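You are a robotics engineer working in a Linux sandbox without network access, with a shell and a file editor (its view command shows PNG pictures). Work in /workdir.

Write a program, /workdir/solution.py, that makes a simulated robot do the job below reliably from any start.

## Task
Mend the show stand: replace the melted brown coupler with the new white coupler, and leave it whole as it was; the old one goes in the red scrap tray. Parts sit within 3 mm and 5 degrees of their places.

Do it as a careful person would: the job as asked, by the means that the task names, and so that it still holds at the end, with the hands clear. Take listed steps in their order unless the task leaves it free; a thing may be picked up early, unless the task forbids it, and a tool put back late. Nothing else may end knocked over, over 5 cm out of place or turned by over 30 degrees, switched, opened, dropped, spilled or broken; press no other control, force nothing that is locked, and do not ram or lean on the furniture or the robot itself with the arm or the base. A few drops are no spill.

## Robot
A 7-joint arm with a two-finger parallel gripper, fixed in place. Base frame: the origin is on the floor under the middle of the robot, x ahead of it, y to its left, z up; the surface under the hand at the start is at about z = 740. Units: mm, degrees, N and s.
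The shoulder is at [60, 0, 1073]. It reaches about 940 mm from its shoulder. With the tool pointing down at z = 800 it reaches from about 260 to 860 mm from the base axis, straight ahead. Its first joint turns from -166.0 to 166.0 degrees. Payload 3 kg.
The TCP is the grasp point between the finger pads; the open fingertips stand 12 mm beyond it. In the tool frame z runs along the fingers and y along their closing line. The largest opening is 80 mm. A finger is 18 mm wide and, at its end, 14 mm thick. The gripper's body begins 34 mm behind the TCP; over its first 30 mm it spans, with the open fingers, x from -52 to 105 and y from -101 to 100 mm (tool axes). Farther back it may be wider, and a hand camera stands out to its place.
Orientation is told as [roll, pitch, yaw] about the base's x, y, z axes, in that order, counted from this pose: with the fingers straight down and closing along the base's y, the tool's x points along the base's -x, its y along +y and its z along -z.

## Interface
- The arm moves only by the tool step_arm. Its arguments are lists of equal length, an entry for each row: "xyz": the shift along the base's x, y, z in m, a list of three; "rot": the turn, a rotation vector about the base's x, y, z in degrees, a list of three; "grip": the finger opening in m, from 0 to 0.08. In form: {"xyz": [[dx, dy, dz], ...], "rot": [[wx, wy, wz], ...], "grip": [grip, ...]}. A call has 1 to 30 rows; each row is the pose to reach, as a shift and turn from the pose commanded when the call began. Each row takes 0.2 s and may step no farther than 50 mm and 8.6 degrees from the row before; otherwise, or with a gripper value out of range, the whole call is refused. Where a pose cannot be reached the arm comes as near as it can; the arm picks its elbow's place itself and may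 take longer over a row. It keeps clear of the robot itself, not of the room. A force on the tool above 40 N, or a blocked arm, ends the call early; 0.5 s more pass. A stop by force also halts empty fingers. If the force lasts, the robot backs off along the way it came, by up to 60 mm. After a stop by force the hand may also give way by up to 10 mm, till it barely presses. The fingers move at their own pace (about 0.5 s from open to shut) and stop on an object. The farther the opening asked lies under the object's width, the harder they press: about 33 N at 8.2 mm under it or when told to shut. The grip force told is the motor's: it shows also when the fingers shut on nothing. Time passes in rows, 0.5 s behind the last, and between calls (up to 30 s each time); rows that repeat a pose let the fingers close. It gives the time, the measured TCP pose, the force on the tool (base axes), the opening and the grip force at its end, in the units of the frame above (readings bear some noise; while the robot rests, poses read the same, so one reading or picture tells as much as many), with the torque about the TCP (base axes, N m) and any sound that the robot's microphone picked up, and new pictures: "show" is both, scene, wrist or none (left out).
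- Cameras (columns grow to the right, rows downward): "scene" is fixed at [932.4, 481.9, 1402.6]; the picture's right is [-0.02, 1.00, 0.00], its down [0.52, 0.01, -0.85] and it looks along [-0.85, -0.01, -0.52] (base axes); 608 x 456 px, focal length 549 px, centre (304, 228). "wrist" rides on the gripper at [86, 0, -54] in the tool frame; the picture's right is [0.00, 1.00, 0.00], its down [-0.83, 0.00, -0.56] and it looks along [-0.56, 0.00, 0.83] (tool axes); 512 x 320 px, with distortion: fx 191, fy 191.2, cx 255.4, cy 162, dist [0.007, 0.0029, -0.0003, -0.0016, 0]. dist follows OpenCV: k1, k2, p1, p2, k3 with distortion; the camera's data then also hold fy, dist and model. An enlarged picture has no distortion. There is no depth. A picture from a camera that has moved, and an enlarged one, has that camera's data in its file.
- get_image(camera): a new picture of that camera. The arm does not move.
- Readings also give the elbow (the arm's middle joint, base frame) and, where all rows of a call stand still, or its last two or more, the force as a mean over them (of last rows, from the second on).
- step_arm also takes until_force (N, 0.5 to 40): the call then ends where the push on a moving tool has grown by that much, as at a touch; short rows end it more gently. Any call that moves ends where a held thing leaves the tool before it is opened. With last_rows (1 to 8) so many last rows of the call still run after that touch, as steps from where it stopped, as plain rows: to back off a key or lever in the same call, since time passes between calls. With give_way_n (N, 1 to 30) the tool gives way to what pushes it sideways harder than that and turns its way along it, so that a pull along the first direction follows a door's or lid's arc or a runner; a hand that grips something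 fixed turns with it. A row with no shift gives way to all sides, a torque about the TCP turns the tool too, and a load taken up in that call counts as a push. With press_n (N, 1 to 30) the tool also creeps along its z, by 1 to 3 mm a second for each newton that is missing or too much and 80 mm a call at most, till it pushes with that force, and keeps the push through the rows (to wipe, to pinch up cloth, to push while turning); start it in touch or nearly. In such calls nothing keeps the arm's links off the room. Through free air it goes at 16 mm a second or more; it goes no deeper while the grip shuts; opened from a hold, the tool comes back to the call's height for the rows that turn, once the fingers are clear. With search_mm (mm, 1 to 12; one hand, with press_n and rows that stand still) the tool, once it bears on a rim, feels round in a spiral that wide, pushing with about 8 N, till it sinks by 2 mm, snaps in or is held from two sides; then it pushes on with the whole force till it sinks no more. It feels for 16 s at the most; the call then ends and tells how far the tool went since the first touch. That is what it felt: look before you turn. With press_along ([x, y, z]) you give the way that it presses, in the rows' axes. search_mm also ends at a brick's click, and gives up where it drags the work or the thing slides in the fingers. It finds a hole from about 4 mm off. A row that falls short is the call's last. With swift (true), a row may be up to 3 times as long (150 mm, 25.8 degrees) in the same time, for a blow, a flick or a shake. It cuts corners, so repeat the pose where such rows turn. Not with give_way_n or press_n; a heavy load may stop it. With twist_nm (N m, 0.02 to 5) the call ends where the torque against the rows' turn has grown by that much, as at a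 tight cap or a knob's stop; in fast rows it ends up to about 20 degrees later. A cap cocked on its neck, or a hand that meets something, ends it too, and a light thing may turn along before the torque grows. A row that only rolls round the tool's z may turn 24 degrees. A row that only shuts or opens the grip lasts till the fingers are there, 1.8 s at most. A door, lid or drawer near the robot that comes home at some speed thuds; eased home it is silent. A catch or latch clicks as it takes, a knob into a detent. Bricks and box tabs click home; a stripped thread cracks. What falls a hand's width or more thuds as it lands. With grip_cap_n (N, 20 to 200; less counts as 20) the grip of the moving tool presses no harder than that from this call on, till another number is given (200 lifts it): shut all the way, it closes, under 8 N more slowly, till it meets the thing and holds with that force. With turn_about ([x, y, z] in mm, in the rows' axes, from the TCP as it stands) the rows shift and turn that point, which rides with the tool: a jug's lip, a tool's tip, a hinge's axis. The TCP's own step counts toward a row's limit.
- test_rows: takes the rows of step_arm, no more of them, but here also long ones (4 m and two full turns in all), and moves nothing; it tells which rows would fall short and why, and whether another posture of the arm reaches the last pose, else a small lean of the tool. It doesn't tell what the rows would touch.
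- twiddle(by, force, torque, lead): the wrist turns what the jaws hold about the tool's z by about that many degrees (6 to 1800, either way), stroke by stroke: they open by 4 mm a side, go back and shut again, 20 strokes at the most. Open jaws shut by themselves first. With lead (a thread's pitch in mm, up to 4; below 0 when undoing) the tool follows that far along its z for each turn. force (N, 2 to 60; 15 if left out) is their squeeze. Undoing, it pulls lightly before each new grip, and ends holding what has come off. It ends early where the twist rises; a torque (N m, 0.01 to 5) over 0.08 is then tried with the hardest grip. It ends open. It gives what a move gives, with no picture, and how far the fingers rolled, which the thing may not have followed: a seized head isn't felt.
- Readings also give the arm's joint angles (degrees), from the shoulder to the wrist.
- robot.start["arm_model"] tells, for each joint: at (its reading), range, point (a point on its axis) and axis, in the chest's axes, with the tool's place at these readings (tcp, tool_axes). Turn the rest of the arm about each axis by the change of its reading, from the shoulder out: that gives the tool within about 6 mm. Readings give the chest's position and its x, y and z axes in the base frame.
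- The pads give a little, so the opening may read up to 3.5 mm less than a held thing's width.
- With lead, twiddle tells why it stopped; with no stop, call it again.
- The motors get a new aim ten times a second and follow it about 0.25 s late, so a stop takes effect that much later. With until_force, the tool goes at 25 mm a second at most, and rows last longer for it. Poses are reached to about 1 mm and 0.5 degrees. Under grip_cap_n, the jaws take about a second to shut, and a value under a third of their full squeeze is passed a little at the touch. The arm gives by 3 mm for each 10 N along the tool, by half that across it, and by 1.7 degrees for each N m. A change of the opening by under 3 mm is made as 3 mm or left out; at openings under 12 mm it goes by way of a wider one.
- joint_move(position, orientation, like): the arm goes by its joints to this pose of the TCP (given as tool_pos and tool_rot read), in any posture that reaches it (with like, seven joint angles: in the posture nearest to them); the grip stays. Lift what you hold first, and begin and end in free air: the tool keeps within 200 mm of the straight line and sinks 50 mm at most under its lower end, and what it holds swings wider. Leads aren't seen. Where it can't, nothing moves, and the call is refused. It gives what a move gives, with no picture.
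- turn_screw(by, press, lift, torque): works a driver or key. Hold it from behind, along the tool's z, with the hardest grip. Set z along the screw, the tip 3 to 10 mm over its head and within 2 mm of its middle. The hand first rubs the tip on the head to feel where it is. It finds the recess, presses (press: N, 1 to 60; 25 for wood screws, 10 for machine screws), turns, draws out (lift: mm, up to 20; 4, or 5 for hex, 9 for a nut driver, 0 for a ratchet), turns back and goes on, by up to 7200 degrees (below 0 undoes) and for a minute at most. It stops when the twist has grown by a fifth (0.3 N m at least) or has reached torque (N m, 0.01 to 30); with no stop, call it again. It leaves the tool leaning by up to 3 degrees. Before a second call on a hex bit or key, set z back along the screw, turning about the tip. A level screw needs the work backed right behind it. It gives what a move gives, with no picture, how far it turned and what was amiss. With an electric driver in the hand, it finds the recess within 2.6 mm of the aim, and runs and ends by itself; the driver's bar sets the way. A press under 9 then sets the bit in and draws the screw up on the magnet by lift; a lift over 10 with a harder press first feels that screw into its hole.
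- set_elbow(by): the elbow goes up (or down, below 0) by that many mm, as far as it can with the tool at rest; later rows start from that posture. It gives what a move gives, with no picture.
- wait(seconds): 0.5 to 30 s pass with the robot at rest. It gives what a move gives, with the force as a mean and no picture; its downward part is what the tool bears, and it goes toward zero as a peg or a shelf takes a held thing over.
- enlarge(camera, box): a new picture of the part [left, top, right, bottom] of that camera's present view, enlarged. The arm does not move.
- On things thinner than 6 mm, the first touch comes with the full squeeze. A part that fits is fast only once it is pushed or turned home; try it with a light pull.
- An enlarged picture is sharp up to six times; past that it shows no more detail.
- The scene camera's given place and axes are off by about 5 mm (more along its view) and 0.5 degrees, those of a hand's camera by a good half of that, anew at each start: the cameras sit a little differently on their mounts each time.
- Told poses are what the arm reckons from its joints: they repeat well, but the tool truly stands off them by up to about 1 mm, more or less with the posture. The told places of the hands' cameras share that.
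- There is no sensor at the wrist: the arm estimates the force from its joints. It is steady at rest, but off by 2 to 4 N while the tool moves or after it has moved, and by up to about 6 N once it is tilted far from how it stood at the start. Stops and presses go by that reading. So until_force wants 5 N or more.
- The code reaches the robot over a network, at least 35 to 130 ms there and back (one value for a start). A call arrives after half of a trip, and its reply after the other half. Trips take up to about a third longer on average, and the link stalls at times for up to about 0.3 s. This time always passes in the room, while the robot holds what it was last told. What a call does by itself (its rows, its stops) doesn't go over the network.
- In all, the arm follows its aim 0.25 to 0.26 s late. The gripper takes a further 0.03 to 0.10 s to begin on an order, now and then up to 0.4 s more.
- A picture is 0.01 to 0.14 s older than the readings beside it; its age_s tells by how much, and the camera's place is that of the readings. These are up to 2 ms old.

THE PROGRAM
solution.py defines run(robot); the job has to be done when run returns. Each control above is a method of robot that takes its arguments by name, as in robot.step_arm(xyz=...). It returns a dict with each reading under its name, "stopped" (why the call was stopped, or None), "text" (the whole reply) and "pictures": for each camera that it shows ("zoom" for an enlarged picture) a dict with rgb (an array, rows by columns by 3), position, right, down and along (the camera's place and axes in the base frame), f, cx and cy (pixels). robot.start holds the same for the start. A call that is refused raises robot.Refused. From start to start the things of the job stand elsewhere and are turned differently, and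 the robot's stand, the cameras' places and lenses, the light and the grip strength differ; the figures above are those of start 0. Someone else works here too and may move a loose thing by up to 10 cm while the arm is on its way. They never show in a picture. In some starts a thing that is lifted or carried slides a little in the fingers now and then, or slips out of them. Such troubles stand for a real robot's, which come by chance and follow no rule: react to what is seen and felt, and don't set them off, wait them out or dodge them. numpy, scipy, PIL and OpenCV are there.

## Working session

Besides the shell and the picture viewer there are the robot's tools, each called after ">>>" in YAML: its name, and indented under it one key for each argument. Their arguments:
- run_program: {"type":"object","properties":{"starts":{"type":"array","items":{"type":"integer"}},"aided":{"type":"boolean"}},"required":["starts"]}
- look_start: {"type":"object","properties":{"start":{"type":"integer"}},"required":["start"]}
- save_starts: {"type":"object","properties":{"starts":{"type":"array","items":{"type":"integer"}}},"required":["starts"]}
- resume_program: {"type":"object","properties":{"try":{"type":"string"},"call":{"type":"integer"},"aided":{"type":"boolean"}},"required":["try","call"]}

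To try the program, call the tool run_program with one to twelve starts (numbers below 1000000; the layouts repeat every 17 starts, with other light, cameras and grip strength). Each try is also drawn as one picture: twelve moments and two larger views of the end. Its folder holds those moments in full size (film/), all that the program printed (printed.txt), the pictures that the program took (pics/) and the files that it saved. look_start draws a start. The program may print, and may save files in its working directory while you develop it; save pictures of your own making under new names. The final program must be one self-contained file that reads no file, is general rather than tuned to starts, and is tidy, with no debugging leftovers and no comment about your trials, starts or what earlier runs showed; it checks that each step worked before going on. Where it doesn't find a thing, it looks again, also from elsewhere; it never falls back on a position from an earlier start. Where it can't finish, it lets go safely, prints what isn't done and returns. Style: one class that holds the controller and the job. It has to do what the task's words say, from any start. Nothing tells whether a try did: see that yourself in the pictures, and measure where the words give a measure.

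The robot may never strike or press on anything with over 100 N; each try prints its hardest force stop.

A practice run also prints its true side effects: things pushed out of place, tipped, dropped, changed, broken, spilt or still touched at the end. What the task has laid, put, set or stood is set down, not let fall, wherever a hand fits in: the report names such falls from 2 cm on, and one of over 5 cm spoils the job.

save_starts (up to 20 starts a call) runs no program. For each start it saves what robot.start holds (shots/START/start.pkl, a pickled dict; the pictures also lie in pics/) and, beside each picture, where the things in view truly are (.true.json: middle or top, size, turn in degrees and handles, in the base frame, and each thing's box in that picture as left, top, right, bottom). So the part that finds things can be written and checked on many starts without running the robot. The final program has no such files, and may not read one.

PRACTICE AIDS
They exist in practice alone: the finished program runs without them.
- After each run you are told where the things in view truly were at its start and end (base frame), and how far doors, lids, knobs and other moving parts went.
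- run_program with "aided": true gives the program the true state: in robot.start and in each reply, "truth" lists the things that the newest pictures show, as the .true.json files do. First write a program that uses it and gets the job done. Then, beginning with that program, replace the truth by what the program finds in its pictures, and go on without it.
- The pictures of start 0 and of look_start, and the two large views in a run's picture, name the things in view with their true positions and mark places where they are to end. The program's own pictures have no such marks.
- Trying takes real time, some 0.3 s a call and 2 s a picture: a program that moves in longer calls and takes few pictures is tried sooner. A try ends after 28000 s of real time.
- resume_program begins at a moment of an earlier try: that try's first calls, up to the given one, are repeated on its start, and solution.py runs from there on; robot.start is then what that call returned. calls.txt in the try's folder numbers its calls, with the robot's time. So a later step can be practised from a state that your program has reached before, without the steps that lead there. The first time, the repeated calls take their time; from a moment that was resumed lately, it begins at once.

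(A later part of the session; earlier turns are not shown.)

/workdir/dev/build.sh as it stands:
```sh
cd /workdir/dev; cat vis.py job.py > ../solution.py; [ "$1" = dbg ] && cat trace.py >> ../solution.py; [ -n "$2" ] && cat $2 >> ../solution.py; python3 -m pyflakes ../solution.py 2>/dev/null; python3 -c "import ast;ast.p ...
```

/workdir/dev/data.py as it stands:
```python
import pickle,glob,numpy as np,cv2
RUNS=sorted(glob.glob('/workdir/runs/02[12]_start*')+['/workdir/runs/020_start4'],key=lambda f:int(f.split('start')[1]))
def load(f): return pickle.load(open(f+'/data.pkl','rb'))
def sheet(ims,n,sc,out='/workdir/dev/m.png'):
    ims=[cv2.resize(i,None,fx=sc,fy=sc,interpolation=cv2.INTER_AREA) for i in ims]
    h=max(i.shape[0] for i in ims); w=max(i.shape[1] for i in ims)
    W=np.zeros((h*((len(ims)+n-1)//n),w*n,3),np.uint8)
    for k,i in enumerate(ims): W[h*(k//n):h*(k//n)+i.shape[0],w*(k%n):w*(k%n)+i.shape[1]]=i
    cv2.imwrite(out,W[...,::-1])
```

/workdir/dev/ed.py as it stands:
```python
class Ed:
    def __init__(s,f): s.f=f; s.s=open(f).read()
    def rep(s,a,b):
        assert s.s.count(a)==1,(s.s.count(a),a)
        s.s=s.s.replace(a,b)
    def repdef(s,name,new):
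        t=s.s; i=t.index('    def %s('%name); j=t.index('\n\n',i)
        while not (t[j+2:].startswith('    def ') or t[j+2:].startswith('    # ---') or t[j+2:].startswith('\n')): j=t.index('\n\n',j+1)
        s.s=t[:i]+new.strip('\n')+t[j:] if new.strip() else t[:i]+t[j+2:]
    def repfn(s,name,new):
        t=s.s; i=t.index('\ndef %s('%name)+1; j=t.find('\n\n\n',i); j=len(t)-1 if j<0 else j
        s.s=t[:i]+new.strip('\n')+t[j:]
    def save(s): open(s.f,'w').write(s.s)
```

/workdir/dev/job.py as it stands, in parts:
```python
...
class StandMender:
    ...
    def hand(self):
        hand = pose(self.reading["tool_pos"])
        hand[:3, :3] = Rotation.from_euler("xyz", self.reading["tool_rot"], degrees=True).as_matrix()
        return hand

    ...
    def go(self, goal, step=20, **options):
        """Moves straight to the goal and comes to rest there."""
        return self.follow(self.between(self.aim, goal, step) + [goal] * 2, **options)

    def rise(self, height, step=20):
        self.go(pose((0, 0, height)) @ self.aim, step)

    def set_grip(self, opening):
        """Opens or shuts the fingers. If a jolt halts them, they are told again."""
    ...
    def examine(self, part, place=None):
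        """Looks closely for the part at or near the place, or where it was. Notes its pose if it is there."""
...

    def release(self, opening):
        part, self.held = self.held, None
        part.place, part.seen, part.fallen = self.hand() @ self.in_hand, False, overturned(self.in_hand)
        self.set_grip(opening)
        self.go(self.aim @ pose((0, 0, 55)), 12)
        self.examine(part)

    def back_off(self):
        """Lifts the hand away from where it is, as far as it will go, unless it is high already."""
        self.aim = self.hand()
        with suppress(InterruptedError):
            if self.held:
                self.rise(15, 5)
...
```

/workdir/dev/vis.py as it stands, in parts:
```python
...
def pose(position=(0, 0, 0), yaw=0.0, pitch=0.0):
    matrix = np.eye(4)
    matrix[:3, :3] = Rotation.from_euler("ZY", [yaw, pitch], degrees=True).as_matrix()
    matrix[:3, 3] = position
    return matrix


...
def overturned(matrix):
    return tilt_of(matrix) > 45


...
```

```bash
cd /workdir/dev; grep -n -v "examine.*False" ../runs/045_start270/log.txt | sed -n '18,30p;95,200p' | cut -c1-190; grep -B3 -A3 "passed its" ../runs/046_start281/log.txt | cut -c1-200
```

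```text
18:54 > take lighthouse
19:     #5 examine lighthouse -> True q0.82 [11.3 590.0 843.6 y94 t0.9] inhand [0.4 0.1 -57.9 y0 t0.9] op21.0
20:     free_spot [-64.0 409.6 740.0 y-0 t0.0]
21:     free_spot [-169.0 664.6 740.0 y-0 t0.0]
22:58 > offer [-169.0 664.6 740.0 y94 t0.0] 
23:     roomiest [-168.8 664.2 797.9 y94 t0.0]
24:     #6 examine lighthouse -> True q0.82 [-169.3 664.7 759.7 y94 t1.1] inhand [0.7 -0.2 -57.9 y0 t1.1] op21.0
25:64 > lower [-169.0 664.6 740.0 y94 t0.0] 
26:     follow {'until_force': 6} [-169.5 664.4 797.9 y94 t0.1] F[0.4, -0.9, 0.6] op21.0 g28.3 t67.1 stopped in row 8: the force on the tool changed by as much a 
27:67 > release 
28:     #7 examine lighthouse -> True q0.83 [-169.5 665.5 740.0 y94 t1.1]
29:70 > bring platter 
30:70 > survey platter
95:     #36 examine new coupler -> True q0.67 [183.7 418.6 753.3 y70 t0.5] hue -0.25 -0.23 -0.19 inhand [-0.6 0.2 -14.1 y-24 t0.5] op27.1
96:153 > push_on new coupler
97:153 > offer [11.0 589.6 786.0 y-0 t0.0] 
98:     roomiest [10.7 590.1 800.1 y144 t0.0]
99:155 > lose 
100:Trying again: the new coupler slipped out of the fingers
101:158 > back_off 
102:159 > bring new coupler 
103:159 > survey new coupler
104:     #37 examine lighthouse -> True q0.77 [-169.4 666.1 740.0 y94 t1.1]
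105:     #38 examine platter -> True q0.88 [-63.4 411.2 742.8 y94 t0.8]
106:     #39 examine old coupler -> True q0.77 [193.5 614.3 743.6 y-5 t0.3]
108:     #41 examine scrap tray -> True q0.70 [196.8 613.0 740.0 y180 t0.0]
110:165 > chart 
111:     joints [86.4, 11.1, 9.0, 100.3, -0.8, 93.6, 2.0]
112:165 > locate new coupler
113:168 > seek new coupler [102.1 498.7 767.0 y93 t0.5]
114:     #43 examine new coupler [120.1 492.7 740.0 y93 t0.0] -> True q0.70 [120.1 489.7 740.0 y113 t0.0]
115:168 > chart 
116:     joints [79.3, 5.1, 5.8, 130.5, -4.2, 69.3, -6.2]
117:168 > pick new coupler
118:     roomiest [120.1 489.7 753.7 y94 t0.0]
119:     #44 examine new coupler -> True q0.71 [120.2 489.2 740.0 y112 t0.0]
120:     follow {'until_force': 9} [119.8 489.5 753.2 y94 t0.2] F[1.0, -0.1, -0.6] op42.0 g0.1 t176.6  
121:     #45 examine new coupler -> True q0.73 [120.1 489.2 740.0 y113 t0.0]
122:177 > take new coupler
123:     #46 examine new coupler -> True q0.66 [120.3 488.9 754.3 y113 t0.0] hue -0.25 -0.23 -0.18 inhand [-0.3 -0.2 -13.3 y20 t0.2] op26.9
124:180 > push_on new coupler
125:180 > offer [11.0 589.6 786.0 y-0 t0.0] 
126:     roomiest [10.8 589.9 799.3 y100 t0.0]
127:     #47 examine new coupler -> True q0.72 [10.9 589.5 809.4 y120 t0.1] hue -0.26 -0.24 -0.20 inhand [-0.1 -0.3 -13.3 y20 t0.2] op26.9
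128:186 > lower [11.0 589.6 786.0 y120 t0.0] 
129:     follow {'until_force': 6} [10.8 590.1 801.0 y100 t0.1] F[1.1, -0.8, 0.4] op26.9 g28.8 t189.3 stopped in row 8: the force on the tool changed by as much a 
130:189 > release 
131:     #48 examine new coupler -> True q0.66 [11.1 589.6 787.7 y118 t0.1]
132:192 > press_home new coupler
133:     follow {'until_force': 34} [11.3 589.7 813.2 y100 t0.1] F[1.5, -0.7, 4.2] op0.0 g21.5 t199.9 stopped in row 23: the force on the tool changed by as much  snap
134:     #49 examine new coupler -> True q0.73 [11.3 589.7 786.0 y118 t0.1]
135:203 > bring platter 
136:203 > survey platter
137:     #50 examine lighthouse -> True q0.75 [-169.9 665.7 740.0 y94 t1.1]
138:     #51 examine platter -> True q0.85 [-63.9 410.8 742.8 y94 t0.8]
139:     #52 examine old coupler -> True q0.79 [192.9 613.9 743.6 y-5 t0.3]
140:     #53 examine scrap tray -> True q0.74 [196.3 612.7 740.0 y180 t0.0]
141:208 > chart 
142:     joints [87.3, 11.0, 8.1, 100.3, -0.7, 93.7, 2.1]
143:208 > pick platter
144:     roomiest [-63.6 410.6 768.8 y94 t0.0]
145:     #54 examine platter -> True q0.90 [-64.1 409.7 740.0 y94 t0.1]
146:     follow {'until_force': 9} [-64.1 410.4 765.7 y94 t0.1] F[0.5, -0.1, 0.0] op69.9 g0.0 t215.4  
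147:     #55 examine platter -> True q0.89 [-64.2 409.8 740.0 y94 t0.1]
148:215 > take platter
149:     #56 examine platter -> True q0.91 [-64.3 409.8 739.8 y94 t0.2] inhand [-0.2 0.1 -40.9 y-0 t0.2] op39.7
150:219 > offer [11.0 589.6 796.0 y94 t0.0] 
151:     roomiest [11.1 589.9 836.9 y94 t0.0]
152:     #57 examine platter -> True q0.84 [11.1 589.2 819.7 y94 t0.1] inhand [-0.2 -0.1 -40.6 y-0 t0.1] op39.7
153:225 > lower [11.0 589.6 796.0 y94 t0.0] 
154:     follow {'until_force': 6} [11.1 590.5 836.8 y94 t0.0] F[1.0, 0.0, -0.1] op39.7 g27.0 t229.2 stopped in row 11: the force on the tool changed by as much  
155:     #58 examine platter -> True q0.83 [11.4 590.3 795.9 y94 t0.1] inhand [-0.2 -0.3 -40.9 y-0 t0.1] op39.7
156:229 > release 
157:     #59 examine platter -> True q0.90 [11.3 590.3 795.9 y94 t0.1]
158:232 > bring lighthouse 
159:232 > survey lighthouse
160:     #60 examine lighthouse -> True q0.75 [-169.8 666.1 740.0 y94 t1.1]
161:     #61 examine old coupler -> True q0.80 [193.1 614.2 743.6 y-5 t0.3]
162:     #62 examine scrap tray -> True q0.66 [196.5 613.0 740.0 y180 t0.0]
163:237 > chart 
164:     joints [84.8, 11.0, 10.8, 100.5, -1.1, 93.5, 2.3]
165:237 > pick lighthouse
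166:     roomiest [-169.6 665.0 798.0 y49 t0.0]
167:     #63 examine lighthouse -> True q0.73 [-168.6 664.9 740.4 y94 t1.1]
168:     follow {'until_force': 9} [-168.9 664.5 798.9 y49 t0.2] F[1.0, -1.1, 0.3] op55.0 g0.0 t245.5  
169:     #64 examine lighthouse -> True q0.73 [-169.0 664.6 740.3 y94 t1.1]
170:246 > take lighthouse
171:     #65 examine lighthouse -> True q0.69 [-168.9 664.3 753.5 y94 t1.1] inhand [-0.1 -0.4 -58.7 y45 t1.1] op20.8
172:249 > offer [11.3 590.3 822.0 y94 t0.0] 
173:     roomiest [11.1 590.6 880.7 y49 t0.0]
174:     #66 examine lighthouse -> True q0.82 [10.9 590.1 844.5 y94 t0.9] inhand [-0.2 -0.3 -59.8 y45 t0.9] op20.6
175:254 > lower [11.3 590.3 822.0 y94 t0.0] 
176:     follow {'until_force': 6} [11.2 591.2 882.2 y49 t0.2] F[0.5, -0.2, 1.1] op20.6 g28.0 t258.5 stopped in row 10: the force on the tool changed by as much  
177:     #67 examine lighthouse -> True q0.76 [10.8 591.0 822.4 y94 t0.9] inhand [-0.4 -0.0 -59.8 y45 t0.9] op20.6
178:258 > release 
179:     follow {} [10.9 590.6 936.8 y49 t0.2] F[0.7, 0.0, -0.3] op55.4 g0.0 t261.5  thud
181:262 > bring lighthouse 
182:262 > survey lighthouse
184:266 > seek lighthouse [11.0 589.6 740.0 y-151 t0.0]
190:     #75 examine old coupler -> True q0.80 [193.3 614.5 743.6 y-4 t0.3]
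191:     #76 examine scrap tray -> True q0.78 [196.7 613.1 740.0 y180 t0.0]
193:270 > seek lighthouse [11.0 589.6 740.0 y-151 t0.0]
199:270 > chart 
200:     joints [86.0, 11.2, 9.4, 100.2, -0.9, 93.9, 2.2]
201:270 > locate lighthouse
202:273 > seek lighthouse [10.8 591.0 822.4 y94 t0.9]
208:276 > seek lighthouse [11.0 589.6 740.0 y-151 t0.0]
214:280 > seek lighthouse [10.8 591.0 822.4 y94 t0.9]
220:284 > seek lighthouse [10.8 591.0 822.4 y94 t0.9]
226:289 > seek lighthouse [11.0 589.6 740.0 y-151 t0.0]
232:296 > seek lighthouse [11.0 589.6 740.0 y-151 t0.0]
238:301 > seek lighthouse [11.0 589.6 740.0 y-151 t0.0]
244:301 > give_up 
245:Stopped: the lighthouse is nowhere to be seen. Not done: put the lighthouse back, check the tray.
     roomiest [135.5 410.6 766.8 y77 t0.0]
     #15 examine platter -> True q0.89 [135.7 410.1 759.6 y77 t0.0] inhand [-0.8 0.1 -27.0 y0 t0.2] op39.0
72 > lower [135.2 409.9 740.0 y77 t0.0] 
     follow {'until_force': 6} [134.9 411.1 766.4 y76 t0.2] F[-0.3, 0.7, -3.3] op39.0 g44.5 t75.5 stopped in row 6: the force on the tool passed its limit at  
76 > release 
     #16 examine platter -> True q0.82 [133.8 410.6 739.4 y77 t0.0]
     #17 examine old coupler -> True q0.72 [210.3 590.1 786.0 y-0 t0.0]
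```

View /workdir/runs/045_start270/film.png

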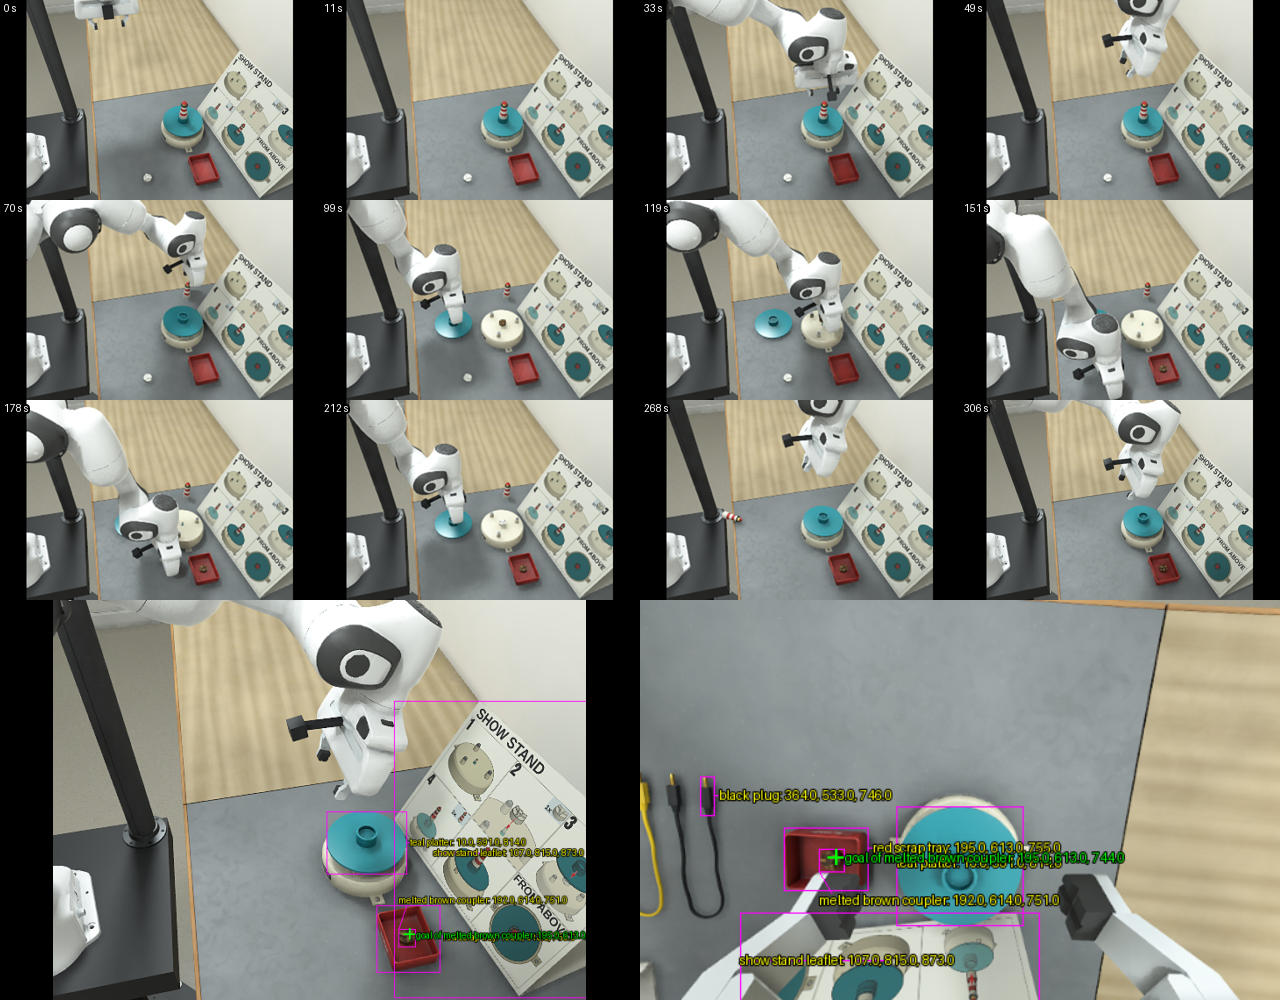

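```bash
cd /workdir/dev; cat show.py; sed -n '178,190p' ../runs/045_start270/log.txt | cut -c1-200; grep -n "" ../runs/045_start270/calls.txt | awk '$2>250 && $2<268' ; python3 show.py 045_start270 64 65 66 67 68 69
```

```text
import sys,pickle,glob,cv2
from data import sheet
f=glob.glob('/workdir/runs/'+sys.argv[1])[0]; d=pickle.load(open(f+'/trace.pkl','rb'))
sheet([cv2.imdecode(d['shots'][int(k)],1)[...,::-1] for k in sys.argv[2:]],3,1)
258 > release 
     follow {} [10.9 590.6 936.8 y49 t0.2] F[0.7, 0.0, -0.3] op55.4 g0.0 t261.5  thud
     #68 examine lighthouse -> False q0.09 [10.1 589.8 822.4 y94 t0.9]
262 > bring lighthouse 
262 > survey lighthouse
     #69 examine lighthouse -> False q0.21 [11.0 592.4 822.4 y94 t0.9]
266 > seek lighthouse [11.0 589.6 740.0 y-151 t0.0]
     #70 examine lighthouse [-144.0 232.1 740.0 y94 t0.0] -> False q0.20 [-143.9 231.5 740.0 y94 t0.0]
     #71 examine lighthouse [238.5 757.1 740.0 y94 t0.0] -> False q0.11 [238.3 756.9 740.0 y94 t0.0]
     #72 examine lighthouse [211.0 577.1 740.0 y94 t0.0] -> False q0.05 [209.1 576.5 740.0 y94 t0.0]
     #73 examine lighthouse [-164.0 229.6 740.0 y94 t0.0] -> False q0.20 [-169.0 225.2 740.0 y94 t0.0]
     #74 examine lighthouse [-104.0 289.6 740.0 y94 t0.0] -> False q0.08 [-103.5 288.9 740.0 y94 t0.0]
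     #75 examine old coupler -> True q0.80 [193.3 614.5 743.6 y-4 t0.3]
217:217 254.4 s step_arm
218:218 254.5 s enlarge
219:219 255.9 s step_arm
220:220 258.5 s step_arm
221:221 258.6 s enlarge
222:222 259.6 s step_arm
223:223 261.5 s step_arm
224:224 261.6 s enlarge
225:225 265.1 s step_arm
226:226 266.2 s step_arm
227:227 266.3 s get_image
228:228 266.3 s enlarge
229:229 266.5 s enlarge
230:230 267.3 s enlarge
231:231 267.5 s enlarge
232:232 267.7 s enlarge
233:233 267.8 s enlarge
```

View /workdir/dev/m.png

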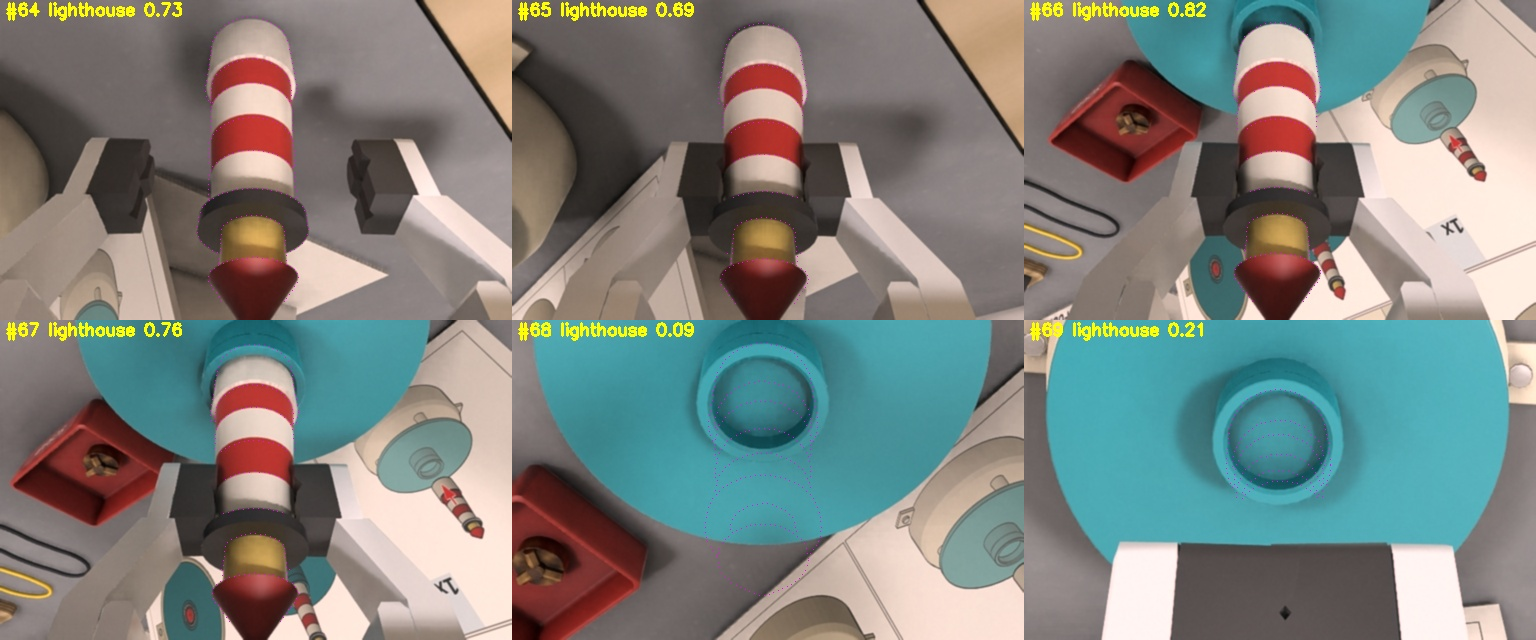

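```bash
cd /workdir; cat > solution.py <<'P'
import numpy as np
from PIL import Image
def run(robot):
    def tell(tag, r):
        t=[x for x in r.get('truth',[]) if 'lighthouse' in str(x)]
        print(tag, r['time_s'], r['tool_pos'], r['wrist_force'], r['opening'], r['gripper_force'], r.get('heard'), r['stopped'], str(t)[:260])
    tell('start', robot.start)
    r=robot.step_arm(xyz=[[0,0,0]],rot=[[0,0,0]],grip=[.055],show='both'); tell('open', r)
    for k in range(3):
        r=robot.step_arm(xyz=[[0,0,.011]],rot=[[0,0,0]],grip=[.055],show='both'); tell('up', r)
P
```

```text
(no output)
```

>>> resume_program:
  try: "045_start270"
  call: 221
  aided: true

```text
start 270: the program ran to its end; ended at 261 s after 4 calls; force stops 1, the hardest at 40 N; side effects: show model is still touched; picture: runs/047_start270/film.png
truly, at the start (base frame, mm): new white coupler middle [183.0, 419.0, 747.0], turned -50.0 degrees; teal platter middle [10.0, 590.0, 814.0], turned 0.0 degrees; model lighthouse middle [10.0, 590.0, 866.0], turned 0.0 degrees; scrap tray top [195.0, 612.0, 744.0], turned 0.0 degrees
truly, at the end (base frame, mm): teal platter middle [13.0, 589.0, 814.0], turned -1.0 degrees; model lighthouse middle [-3.0, 602.0, 875.0], turned 1.0 degrees; melted brown coupler middle [196.0, 613.0, 751.0], turned -4.0 degrees; scrap tray top [195.0, 612.0, 744.0], turned 0.0 degrees; red scrap tray middle [195.0, 612.0, 755.0], turned 0.0 degrees; show stand leaflet middle [107.0, 815.0, 873.0], turned 10.0 degrees; black plug middle [364.0, 533.0, 746.0], turned 0.0 degrees; black lead middle [385.0, 645.0, 743.0]; black plug middle [407.0, 533.0, 746.0], turned 0.0 degrees
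start 258.1 [13.9, 588.0, 882.2] [0.7, -0.8, 0.2] 20.6 28.1 None None [{'name': 'model lighthouse', 'centre': [13.0, 589.0, 866.0], 'size': [30.0, 30.0, 87.0], 'yaw': -1.0, 'tilt': 1, 'foot_top_z': [822.0, 910.0]}]
open 259.1 [13.9, 587.9, 882.1] [0.8, -0.7, -0.3] 55.4 0.1 None None [{'name': 'model lighthouse', 'centre': [5.0, 596.0, 869.0], 'size': [30.0, 30.0, 87.0], 'yaw': 0.0, 'tilt': 14, 'foot_top_z': [822.0, 917.0]}]
up 259.8 [13.8, 588.2, 893.3] [1.2, 0.8, -1.4] 55.4 0.1 None None [{'name': 'model lighthouse', 'centre': [0.0, 600.0, 875.0], 'size': [30.0, 30.0, 87.0], 'yaw': 1.0, 'tilt': 8, 'foot_top_z': [829.0, 921.0]}]
up 260.6 [13.8, 587.8, 904.0] [1.2, -0.6, -1.5] 55.4 0.1 None None [{'name': 'model lighthouse', 'centre': [0.0, 600.0, 875.0], 'size': [30.0, 30.0, 87.0], 'yaw': 1.0, 'tilt': 7, 'foot_top_z': [830.0, 921.0]}]
up 261.3 [13.8, 587.5, 914.6] [1.7, -0.7, -0.4] 55.4 0.0 None None [{'name': 'model lighthouse', 'centre': [-3.0, 602.0, 875.0], 'size': [30.0, 30.0, 87.0], 'yaw': 1.0, 'tilt': 4, 'foot_top_z': [830.0, 920.0]}]
```

```bash
cd /workdir; cat > dev/rel.py <<'P'
import numpy as np
def run(robot):
    def tell(tag, r):
        t=[x for x in r.get('truth',[]) if 'lighthouse' in x['name']]
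        print(tag, r['tool_pos'], r['wrist_force'], r['opening'], r['gripper_force'], r.get('heard') or '', (r['stopped'] or '')[:30], [(x['centre'],x['tilt']) for x in t])
    tell('start', robot.start)
    for dz,g in PLAN:
        r=robot.step_arm(xyz=[[0,0,dz/1000]]*2,rot=[[0,0,0]]*2,grip=[g/1000]*2,show='wrist'); tell('dz%s g%s'%(dz,g), r)
        robot.enlarge(camera='wrist',box=[176,120,336,220])
P
(cat dev/rel.py; echo "PLAN=[(0,24),(0,28),(-4,28),(0,34),(0,55),(30,55)]") > solution.py
grep -h -B1 "> release" runs/0{34,42,45,46}_*/log.txt | grep lighthouse | grep -o "inhand.*" | awk '{print $4}' | sort -n | uniq -c | tr '\n' ';'
```

```text
      1 -60.9;      1 -60.6;      1 -60.1;      1 -59.8;      1 -59.7;      1 -59.6;      1 -58.8;      1 -58.6;      1 -58.3;      1 -58.2;      1 -58.1;      4 -58.0;      2 -57.9;      3 -57.8;      3 -57.7;      3 -57.5;      3 -57.4;      1 -57.3;      4 -57.2;      1 -57.1;      2 -57.0;      2 -56.9;      2 -56.8;      2 -56.7;      1 -56.6;      2 -56.4;      1 -56.0;      1 -55.3;
```

>>> resume_program:
  try: "045_start270"
  call: 221
  aided: true

```text
start 270: the program ran to its end; ended at 264 s after 12 calls; force stops 0; side effects: none; picture: runs/048_start270/film.png
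truly, at the start (base frame, mm): new white coupler middle [183.0, 419.0, 747.0], turned -50.0 degrees; teal platter middle [10.0, 590.0, 814.0], turned 0.0 degrees; model lighthouse middle [10.0, 590.0, 866.0], turned 0.0 degrees; scrap tray top [195.0, 612.0, 744.0], turned 0.0 degrees
truly, at the end (base frame, mm): teal platter middle [13.0, 589.0, 814.0], turned -1.0 degrees; model lighthouse middle [12.0, 589.0, 866.0], turned 0.0 degrees; melted brown coupler middle [196.0, 613.0, 751.0], turned -4.0 degrees; scrap tray top [195.0, 612.0, 744.0], turned 0.0 degrees; red scrap tray middle [195.0, 612.0, 755.0], turned 0.0 degrees; show stand leaflet middle [107.0, 815.0, 873.0], turned 10.0 degrees; black plug middle [364.0, 533.0, 746.0], turned 0.0 degrees; black lead middle [385.0, 645.0, 743.0]; black plug middle [407.0, 533.0, 746.0], turned 0.0 degrees
start [13.8, 588.3, 882.3] [0.7, -0.8, 0.2] 20.6 28.3   [([13.0, 589.0, 866.0], 1)]
dz0 g24 [13.8, 588.3, 882.2] [0.7, -0.6, -0.2] 23.5 0.0   [([13.0, 589.0, 866.0], 0)]
dz0 g28 [13.8, 588.2, 882.1] [0.8, -0.7, -0.4] 27.5 0.1   [([12.0, 590.0, 866.0], 1)]
dz-4 g28 [13.8, 588.3, 878.1] [-0.8, 0.3, -0.2] 27.5 0.0   [([12.0, 589.0, 866.0], 0)]
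dz0 g34 [13.8, 588.3, 878.1] [-0.7, 0.4, -0.2] 33.6 0.1   [([12.0, 589.0, 866.0], 0)]
dz0 g55 [13.8, 588.3, 878.1] [-0.8, 0.4, -0.2] 55.4 0.0   [([12.0, 589.0, 866.0], 0)]
dz30 g55 [13.7, 588.1, 908.6] [1.0, -0.8, -0.9] 55.4 0.2   [([12.0, 589.0, 866.0], 0)]
```

```bash
cd /workdir; ls runs/048_start270/pics | tail -14; (cat dev/rel.py; echo "PLAN=[(0,24),(0,28),(0,34),(0,42),(0,55),(30,55)]") > solution.py
```

```text
260_zoom.json
260_zoom.png
261_wrist.json
261_wrist.png
262_zoom.json
262_zoom.png
263_wrist.json
263_wrist.png
264_zoom.json
264_zoom.png
265_wrist.json
265_wrist.png
266_zoom.json
266_zoom.png
```

>>> resume_program:
  try: "045_start270"
  call: 221
  aided: true

```text
start 270: the program ran to its end; ended at 265 s after 12 calls; force stops 0; side effects: none; picture: runs/049_start270/film.png
truly, at the start (base frame, mm): new white coupler middle [183.0, 419.0, 747.0], turned -50.0 degrees; teal platter middle [10.0, 590.0, 814.0], turned 0.0 degrees; model lighthouse middle [10.0, 590.0, 866.0], turned 0.0 degrees; scrap tray top [195.0, 612.0, 744.0], turned 0.0 degrees
truly, at the end (base frame, mm): teal platter middle [13.0, 589.0, 814.0], turned -1.0 degrees; model lighthouse middle [13.0, 589.0, 866.0], turned -2.0 degrees; melted brown coupler middle [196.0, 613.0, 751.0], turned -4.0 degrees; scrap tray top [195.0, 612.0, 744.0], turned 0.0 degrees; red scrap tray middle [195.0, 612.0, 755.0], turned 0.0 degrees; show stand leaflet middle [107.0, 815.0, 873.0], turned 10.0 degrees; black plug middle [364.0, 533.0, 746.0], turned 0.0 degrees; black lead middle [385.0, 645.0, 743.0]; black plug middle [407.0, 533.0, 746.0], turned 0.0 degrees
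start [13.8, 588.3, 882.3] [0.7, -0.8, 0.2] 20.6 28.3   [([13.0, 589.0, 866.0], 1)]
dz0 g24 [13.8, 588.3, 882.2] [0.7, -0.6, -0.2] 23.5 0.0   [([13.0, 589.0, 866.0], 0)]
dz0 g28 [13.8, 588.2, 882.1] [0.8, -0.6, -0.4] 27.5 0.1   [([12.0, 590.0, 866.0], 1)]
dz0 g34 [13.8, 588.3, 882.1] [0.8, -0.7, -0.2] 33.6 0.0   [([10.0, 591.0, 866.0], 3)]
dz0 g42 [13.8, 588.2, 882.0] [0.8, -0.6, -0.3] 42.4 0.0   [([8.0, 593.0, 867.0], 8)]
dz0 g55 [13.9, 588.2, 882.0] [0.8, -0.6, -0.1] 55.4 0.0   [([13.0, 589.0, 866.0], 0)]
dz30 g55 [13.9, 587.9, 912.6] [0.4, -0.1, -0.2] 55.4 0.0   [([13.0, 589.0, 866.0], 0)]
```

```bash
cd /workdir/dev; python3 - <<'P'
from ed import Ed
e=Ed('job.py')
e.repdef('release','''
    def release(self, opening):
        """Lets go and draws back. The pads first duck under the lighthouse's gallery, lest they drag it along."""
        part, self.held = self.held, None
        part.place, part.seen, part.fallen = self.hand() @ self.in_hand, False, overturned(self.in_hand)
        if part is self.lighthouse:
            self.set_grip(part.width + 5)
            self.rise(-5)
        self.set_grip(opening)
        self.go(self.aim @ pose((0, 0, 55)), 12)
        self.examine(part)
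''')
e.save()
P
(cat rel.py; echo "PLAN=[(0,26),(-5,26),(0,55),(40,55)]") > ../solution.py
```

```text
(no output)
```

>>> resume_program:
  try: "045_start270"
  call: 221
  aided: true

```text
start 270: the program ran to its end; ended at 263 s after 8 calls; force stops 0; side effects: none; picture: runs/050_start270/film.png
truly, at the start (base frame, mm): new white coupler middle [183.0, 419.0, 747.0], turned -50.0 degrees; teal platter middle [10.0, 590.0, 814.0], turned 0.0 degrees; model lighthouse middle [10.0, 590.0, 866.0], turned 0.0 degrees; scrap tray top [195.0, 612.0, 744.0], turned 0.0 degrees
truly, at the end (base frame, mm): teal platter middle [13.0, 589.0, 814.0], turned -1.0 degrees; model lighthouse middle [12.0, 589.0, 866.0], turned 0.0 degrees; melted brown coupler middle [196.0, 613.0, 751.0], turned -4.0 degrees; scrap tray top [195.0, 612.0, 744.0], turned 0.0 degrees; red scrap tray middle [195.0, 612.0, 755.0], turned 0.0 degrees; show stand leaflet middle [107.0, 815.0, 873.0], turned 10.0 degrees; black plug middle [364.0, 533.0, 746.0], turned 0.0 degrees; black lead middle [385.0, 645.0, 743.0]; black plug middle [407.0, 533.0, 746.0], turned 0.0 degrees
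start [13.8, 588.3, 882.3] [0.7, -0.8, 0.2] 20.6 28.3   [([13.0, 589.0, 866.0], 1)]
dz0 g26 [13.8, 588.3, 882.2] [0.7, -0.6, -0.3] 25.4 0.0   [([12.0, 589.0, 866.0], 0)]
dz-5 g26 [13.8, 588.3, 877.1] [0.8, -0.6, 0.6] 25.4 0.1   [([12.0, 589.0, 866.0], 0)]
dz0 g55 [13.8, 588.3, 877.1] [0.9, -0.7, 0.6] 55.4 0.1   [([12.0, 589.0, 866.0], 0)]
dz40 g55 [13.7, 588.2, 917.5] [0.9, -0.6, -0.1] 55.4 0.1   [([12.0, 589.0, 866.0], 0)]
```

```bash
cd /workdir/dev; sh build.sh dbg
```

```text
1193 ../solution.py
```

>>> run_program:
  starts: [270,288,289,290,291,292,293,294,295,296,297,298]

```text
start 270: the program ran to its end; ended at 267 s after 230 calls; force stops 0; side effects: none; picture: runs/051_start270/film.png
truly, at the start (base frame, mm): new white coupler middle [183.0, 419.0, 747.0], turned -50.0 degrees; teal platter middle [10.0, 590.0, 814.0], turned 0.0 degrees; model lighthouse middle [10.0, 590.0, 866.0], turned 0.0 degrees; scrap tray top [195.0, 612.0, 744.0], turned 0.0 degrees
truly, at the end (base frame, mm): teal platter middle [10.0, 590.0, 814.0], turned 0.0 degrees; model lighthouse middle [10.0, 590.0, 866.0], turned -1.0 degrees; melted brown coupler middle [198.0, 619.0, 751.0], turned 24.0 degrees; scrap tray top [196.0, 612.0, 744.0], turned 0.0 degrees; red scrap tray middle [196.0, 612.0, 755.0], turned 0.0 degrees; show stand leaflet middle [107.0, 815.0, 873.0], turned 10.0 degrees
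Trying again: the platter slipped out of the fingers
The stand is mended.

start 288: the program ran to its end; ended at 225 s after 199 calls; force stops 0; side effects: none; picture: runs/051_start288/film.png
truly, at the start (base frame, mm): new white coupler middle [228.0, 526.0, 747.0], turned -94.0 degrees; teal platter middle [110.0, 590.0, 814.0], turned 0.0 degrees; model lighthouse middle [110.0, 590.0, 866.0], turned 0.0 degrees; scrap tray top [295.0, 612.0, 744.0], turned 0.0 degrees; black plug middle [464.0, 533.0, 746.0], turned 0.0 degrees; black plug middle [506.0, 533.0, 746.0], turned 0.0 degrees
truly, at the end (base frame, mm): teal platter middle [110.0, 591.0, 814.0], turned 0.0 degrees; model lighthouse middle [111.0, 591.0, 866.0], turned 0.0 degrees; melted brown coupler middle [297.0, 614.0, 751.0], turned 4.0 degrees; scrap tray top [295.0, 613.0, 744.0], turned 0.0 degrees; red scrap tray middle [295.0, 613.0, 755.0], turned 0.0 degrees; show stand leaflet middle [153.0, 861.0, 873.0], turned -15.0 degrees
The stand is mended.

start 289: the program ran to its end; ended at 242 s after 199 calls; force stops 0; side effects: none; picture: runs/051_start289/film.png
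truly, at the start (base frame, mm): new white coupler middle [242.0, 380.0, 747.0], turned 79.0 degrees; teal platter middle [110.0, 590.0, 814.0], turned 0.0 degrees; model lighthouse middle [110.0, 590.0, 866.0], turned 0.0 degrees; scrap tray top [328.0, 573.0, 744.0], turned -99.0 degrees; red scrap tray middle [328.0, 573.0, 755.0], turned -99.0 degrees; black plug middle [464.0, 533.0, 746.0], turned 0.0 degrees; black plug middle [506.0, 533.0, 746.0], turned 0.0 degrees
truly, at the end (base frame, mm): teal platter middle [110.0, 591.0, 814.0], turned 0.0 degrees; model lighthouse middle [110.0, 591.0, 866.0], turned 0.0 degrees; melted brown coupler middle [329.0, 571.0, 751.0], turned -47.0 degrees; scrap tray top [328.0, 574.0, 744.0], turned -99.0 degrees; red scrap tray middle [328.0, 574.0, 755.0], turned -99.0 degrees; show stand leaflet middle [138.0, 866.0, 873.0], turned 15.0 degrees
The stand is mended.

start 290: the program ran to its end; ended at 233 s after 199 calls; force stops 0; side effects: none; picture: runs/051_start290/film.png
truly, at the start (base frame, mm): new white coupler middle [307.0, 577.0, 747.0], turned 119.0 degrees; teal platter middle [160.0, 640.0, 814.0], turned 0.0 degrees; model lighthouse middle [160.0, 640.0, 866.0], turned 0.0 degrees; scrap tray top [306.0, 676.0, 744.0], turned -88.0 degrees
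truly, at the end (base frame, mm): teal platter middle [161.0, 640.0, 814.0], turned 0.0 degrees; model lighthouse middle [160.0, 641.0, 866.0], turned 0.0 degrees; melted brown coupler middle [309.0, 674.0, 751.0], turned -65.0 degrees; scrap tray top [306.0, 676.0, 744.0], turned -88.0 degrees; red scrap tray middle [306.0, 676.0, 755.0], turned -88.0 degrees; show stand leaflet middle [184.0, 884.0, 873.0], turned 10.0 degrees
The stand is mended.

start 291: the program ran to its end; ended at 240 s after 201 calls; force stops 0; side effects: none; picture: runs/051_start291/film.png
truly, at the start (base frame, mm): new white coupler middle [269.0, 576.0, 747.0], turned -133.0 degrees; teal platter middle [160.0, 690.0, 814.0], turned 0.0 degrees; model lighthouse middle [160.0, 690.0, 866.0], turned 0.0 degrees; scrap tray top [345.0, 712.0, 744.0], turned 0.0 degrees
truly, at the end (base frame, mm): teal platter middle [161.0, 690.0, 814.0], turned 1.0 degrees; model lighthouse middle [160.0, 690.0, 866.0], turned 0.0 degrees; melted brown coupler middle [341.0, 713.0, 751.0], turned -22.0 degrees; scrap tray top [346.0, 713.0, 744.0], turned 0.0 degrees; red scrap tray middle [346.0, 713.0, 755.0], turned 0.0 degrees; show stand leaflet middle [215.0, 971.0, 873.0], turned -13.0 degrees
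The stand is mended.

start 292: the program ran to its end; ended at 249 s after 204 calls; force stops 0; side effects: none; picture: runs/051_start292/film.png
truly, at the start (base frame, mm): new white coupler middle [304.0, 678.0, 747.0], turned -82.0 degrees; teal platter middle [110.0, 640.0, 814.0], turned 0.0 degrees; model lighthouse middle [110.0, 640.0, 866.0], turned 0.0 degrees; scrap tray top [272.0, 477.0, 744.0], turned 157.0 degrees; red scrap tray middle [272.0, 477.0, 755.0], turned 157.0 degrees; black plug middle [464.0, 583.0, 746.0], turned 0.0 degrees; black plug middle [507.0, 583.0, 746.0], turned 0.0 degrees; yellow plug middle [549.0, 583.0, 746.0], turned 0.0 degrees
truly, at the end (base frame, mm): teal platter middle [110.0, 640.0, 814.0], turned 0.0 degrees; model lighthouse middle [111.0, 640.0, 866.0], turned 0.0 degrees; melted brown coupler middle [270.0, 475.0, 751.0], turned 12.0 degrees; scrap tray top [272.0, 477.0, 744.0], turned 157.0 degrees; red scrap tray middle [272.0, 477.0, 755.0], turned 157.0 degrees; show stand leaflet middle [162.0, 895.0, 873.0], turned 16.0 degrees
The stand is mended.

start 293: the program ran to its end; ended at 262 s after 214 calls; force stops 0; side effects: none; picture: runs/051_start293/film.png
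truly, at the start (base frame, mm): new white coupler middle [137.0, 487.0, 747.0], turned -90.0 degrees; teal platter middle [160.0, 590.0, 814.0], turned 0.0 degrees; model lighthouse middle [160.0, 590.0, 866.0], turned 0.0 degrees; scrap tray top [410.0, 547.0, 744.0], turned 70.0 degrees
truly, at the end (base frame, mm): teal platter middle [161.0, 590.0, 814.0], turned 2.0 degrees; model lighthouse middle [162.0, 589.0, 866.0], turned -1.0 degrees; melted brown coupler middle [408.0, 545.0, 751.0], turned 51.0 degrees; scrap tray top [410.0, 547.0, 744.0], turned 70.0 degrees; show stand leaflet middle [264.0, 840.0, 873.0], turned 9.0 degrees; red scrap tray middle [410.0, 547.0, 755.0], turned 70.0 degrees
The stand is mended.

start 294: the program ran to its end; ended at 239 s after 202 calls; force stops 1, the hardest at 46 N; side effects: none; picture: runs/051_start294/film.png
truly, at the start (base frame, mm): new white coupler middle [155.0, 561.0, 747.0], turned -128.0 degrees; teal platter middle [10.0, 690.0, 814.0], turned 0.0 degrees; model lighthouse middle [10.0, 690.0, 866.0], turned 0.0 degrees; scrap tray top [230.0, 667.0, 744.0], turned 151.0 degrees
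truly, at the end (base frame, mm): teal platter middle [10.0, 689.0, 814.0], turned 0.0 degrees; model lighthouse middle [10.0, 689.0, 866.0], turned 0.0 degrees; melted brown coupler middle [229.0, 668.0, 751.0], turned -18.0 degrees; scrap tray top [230.0, 668.0, 744.0], turned 151.0 degrees; red scrap tray middle [230.0, 668.0, 755.0], turned 151.0 degrees; show stand leaflet middle [97.0, 948.0, 873.0], turned 2.0 degrees
The stand is mended.

start 295: the program ran to its end; ended at 224 s after 199 calls; force stops 0; side effects: none; picture: runs/051_start295/film.png
truly, at the start (base frame, mm): new white coupler middle [731.0, 358.0, 747.0], turned 142.0 degrees; teal platter middle [601.0, 445.0, 814.0], turned -45.0 degrees; model lighthouse middle [601.0, 445.0, 866.0], turned -45.0 degrees; scrap tray top [709.0, 197.0, 744.0], turned 72.0 degrees
truly, at the end (base frame, mm): teal platter middle [601.0, 445.0, 814.0], turned -45.0 degrees; model lighthouse middle [601.0, 445.0, 866.0], turned -45.0 degrees; melted brown coupler middle [710.0, 199.0, 751.0], turned -72.0 degrees; scrap tray top [710.0, 198.0, 744.0], turned 72.0 degrees; red scrap tray middle [710.0, 198.0, 755.0], turned 72.0 degrees; show stand leaflet middle [818.0, 645.0, 873.0], turned -44.0 degrees
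The stand is mended.

start 296: the program ran to its end; ended at 238 s after 199 calls; force stops 0; side effects: none; picture: runs/051_start296/film.png
truly, at the start (base frame, mm): new white coupler middle [320.0, 605.0, 747.0], turned 180.0 degrees; teal platter middle [60.0, 690.0, 814.0], turned 0.0 degrees; model lighthouse middle [60.0, 690.0, 866.0], turned 0.0 degrees; scrap tray top [245.0, 712.0, 744.0], turned 0.0 degrees
truly, at the end (base frame, mm): teal platter middle [60.0, 690.0, 814.0], turned 0.0 degrees; model lighthouse middle [60.0, 690.0, 866.0], turned 1.0 degrees; melted brown coupler middle [250.0, 713.0, 751.0], turned -1.0 degrees; scrap tray top [245.0, 712.0, 744.0], turned 0.0 degrees; red scrap tray middle [245.0, 712.0, 755.0], turned 0.0 degrees; show stand leaflet middle [147.0, 928.0, 873.0], turned -14.0 degrees
The stand is mended.

start 297: the program ran to its end; ended at 244 s after 201 calls; force stops 0; side effects: none; picture: runs/051_start297/film.png
truly, at the start (base frame, mm): new white coupler middle [329.0, 507.0, 747.0], turned 124.0 degrees; teal platter middle [210.0, 590.0, 814.0], turned 0.0 degrees; model lighthouse middle [210.0, 590.0, 866.0], turned 0.0 degrees; scrap tray top [451.0, 507.0, 744.0], turned -94.0 degrees; red scrap tray middle [451.0, 507.0, 755.0], turned -94.0 degrees
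truly, at the end (base frame, mm): teal platter middle [210.0, 591.0, 814.0], turned -1.0 degrees; model lighthouse middle [210.0, 591.0, 866.0], turned 0.0 degrees; melted brown coupler middle [452.0, 507.0, 751.0], turned -64.0 degrees; scrap tray top [452.0, 507.0, 744.0], turned -94.0 degrees; red scrap tray middle [452.0, 507.0, 755.0], turned -94.0 degrees; show stand leaflet middle [273.0, 863.0, 873.0], turned 6.0 degrees
The stand is mended.

start 298: the program ran to its end; ended at 228 s after 201 calls; force stops 0; side effects: none; picture: runs/051_start298/film.png
truly, at the start (base frame, mm): new white coupler middle [352.0, 667.0, 747.0], turned -123.0 degrees; teal platter middle [210.0, 590.0, 814.0], turned 0.0 degrees; model lighthouse middle [210.0, 590.0, 866.0], turned 0.0 degrees; scrap tray top [462.0, 496.0, 744.0], turned -47.0 degrees
truly, at the end (base frame, mm): teal platter middle [211.0, 591.0, 814.0], turned 0.0 degrees; model lighthouse middle [210.0, 591.0, 866.0], turned -3.0 degrees; melted brown coupler middle [467.0, 497.0, 751.0], turned -2.0 degrees; scrap tray top [463.0, 496.0, 744.0], turned -47.0 degrees; show stand leaflet middle [297.0, 829.0, 873.0], turned 2.0 degrees; red scrap tray middle [463.0, 496.0, 755.0], turned -47.0 degrees
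The stand is mended.
```

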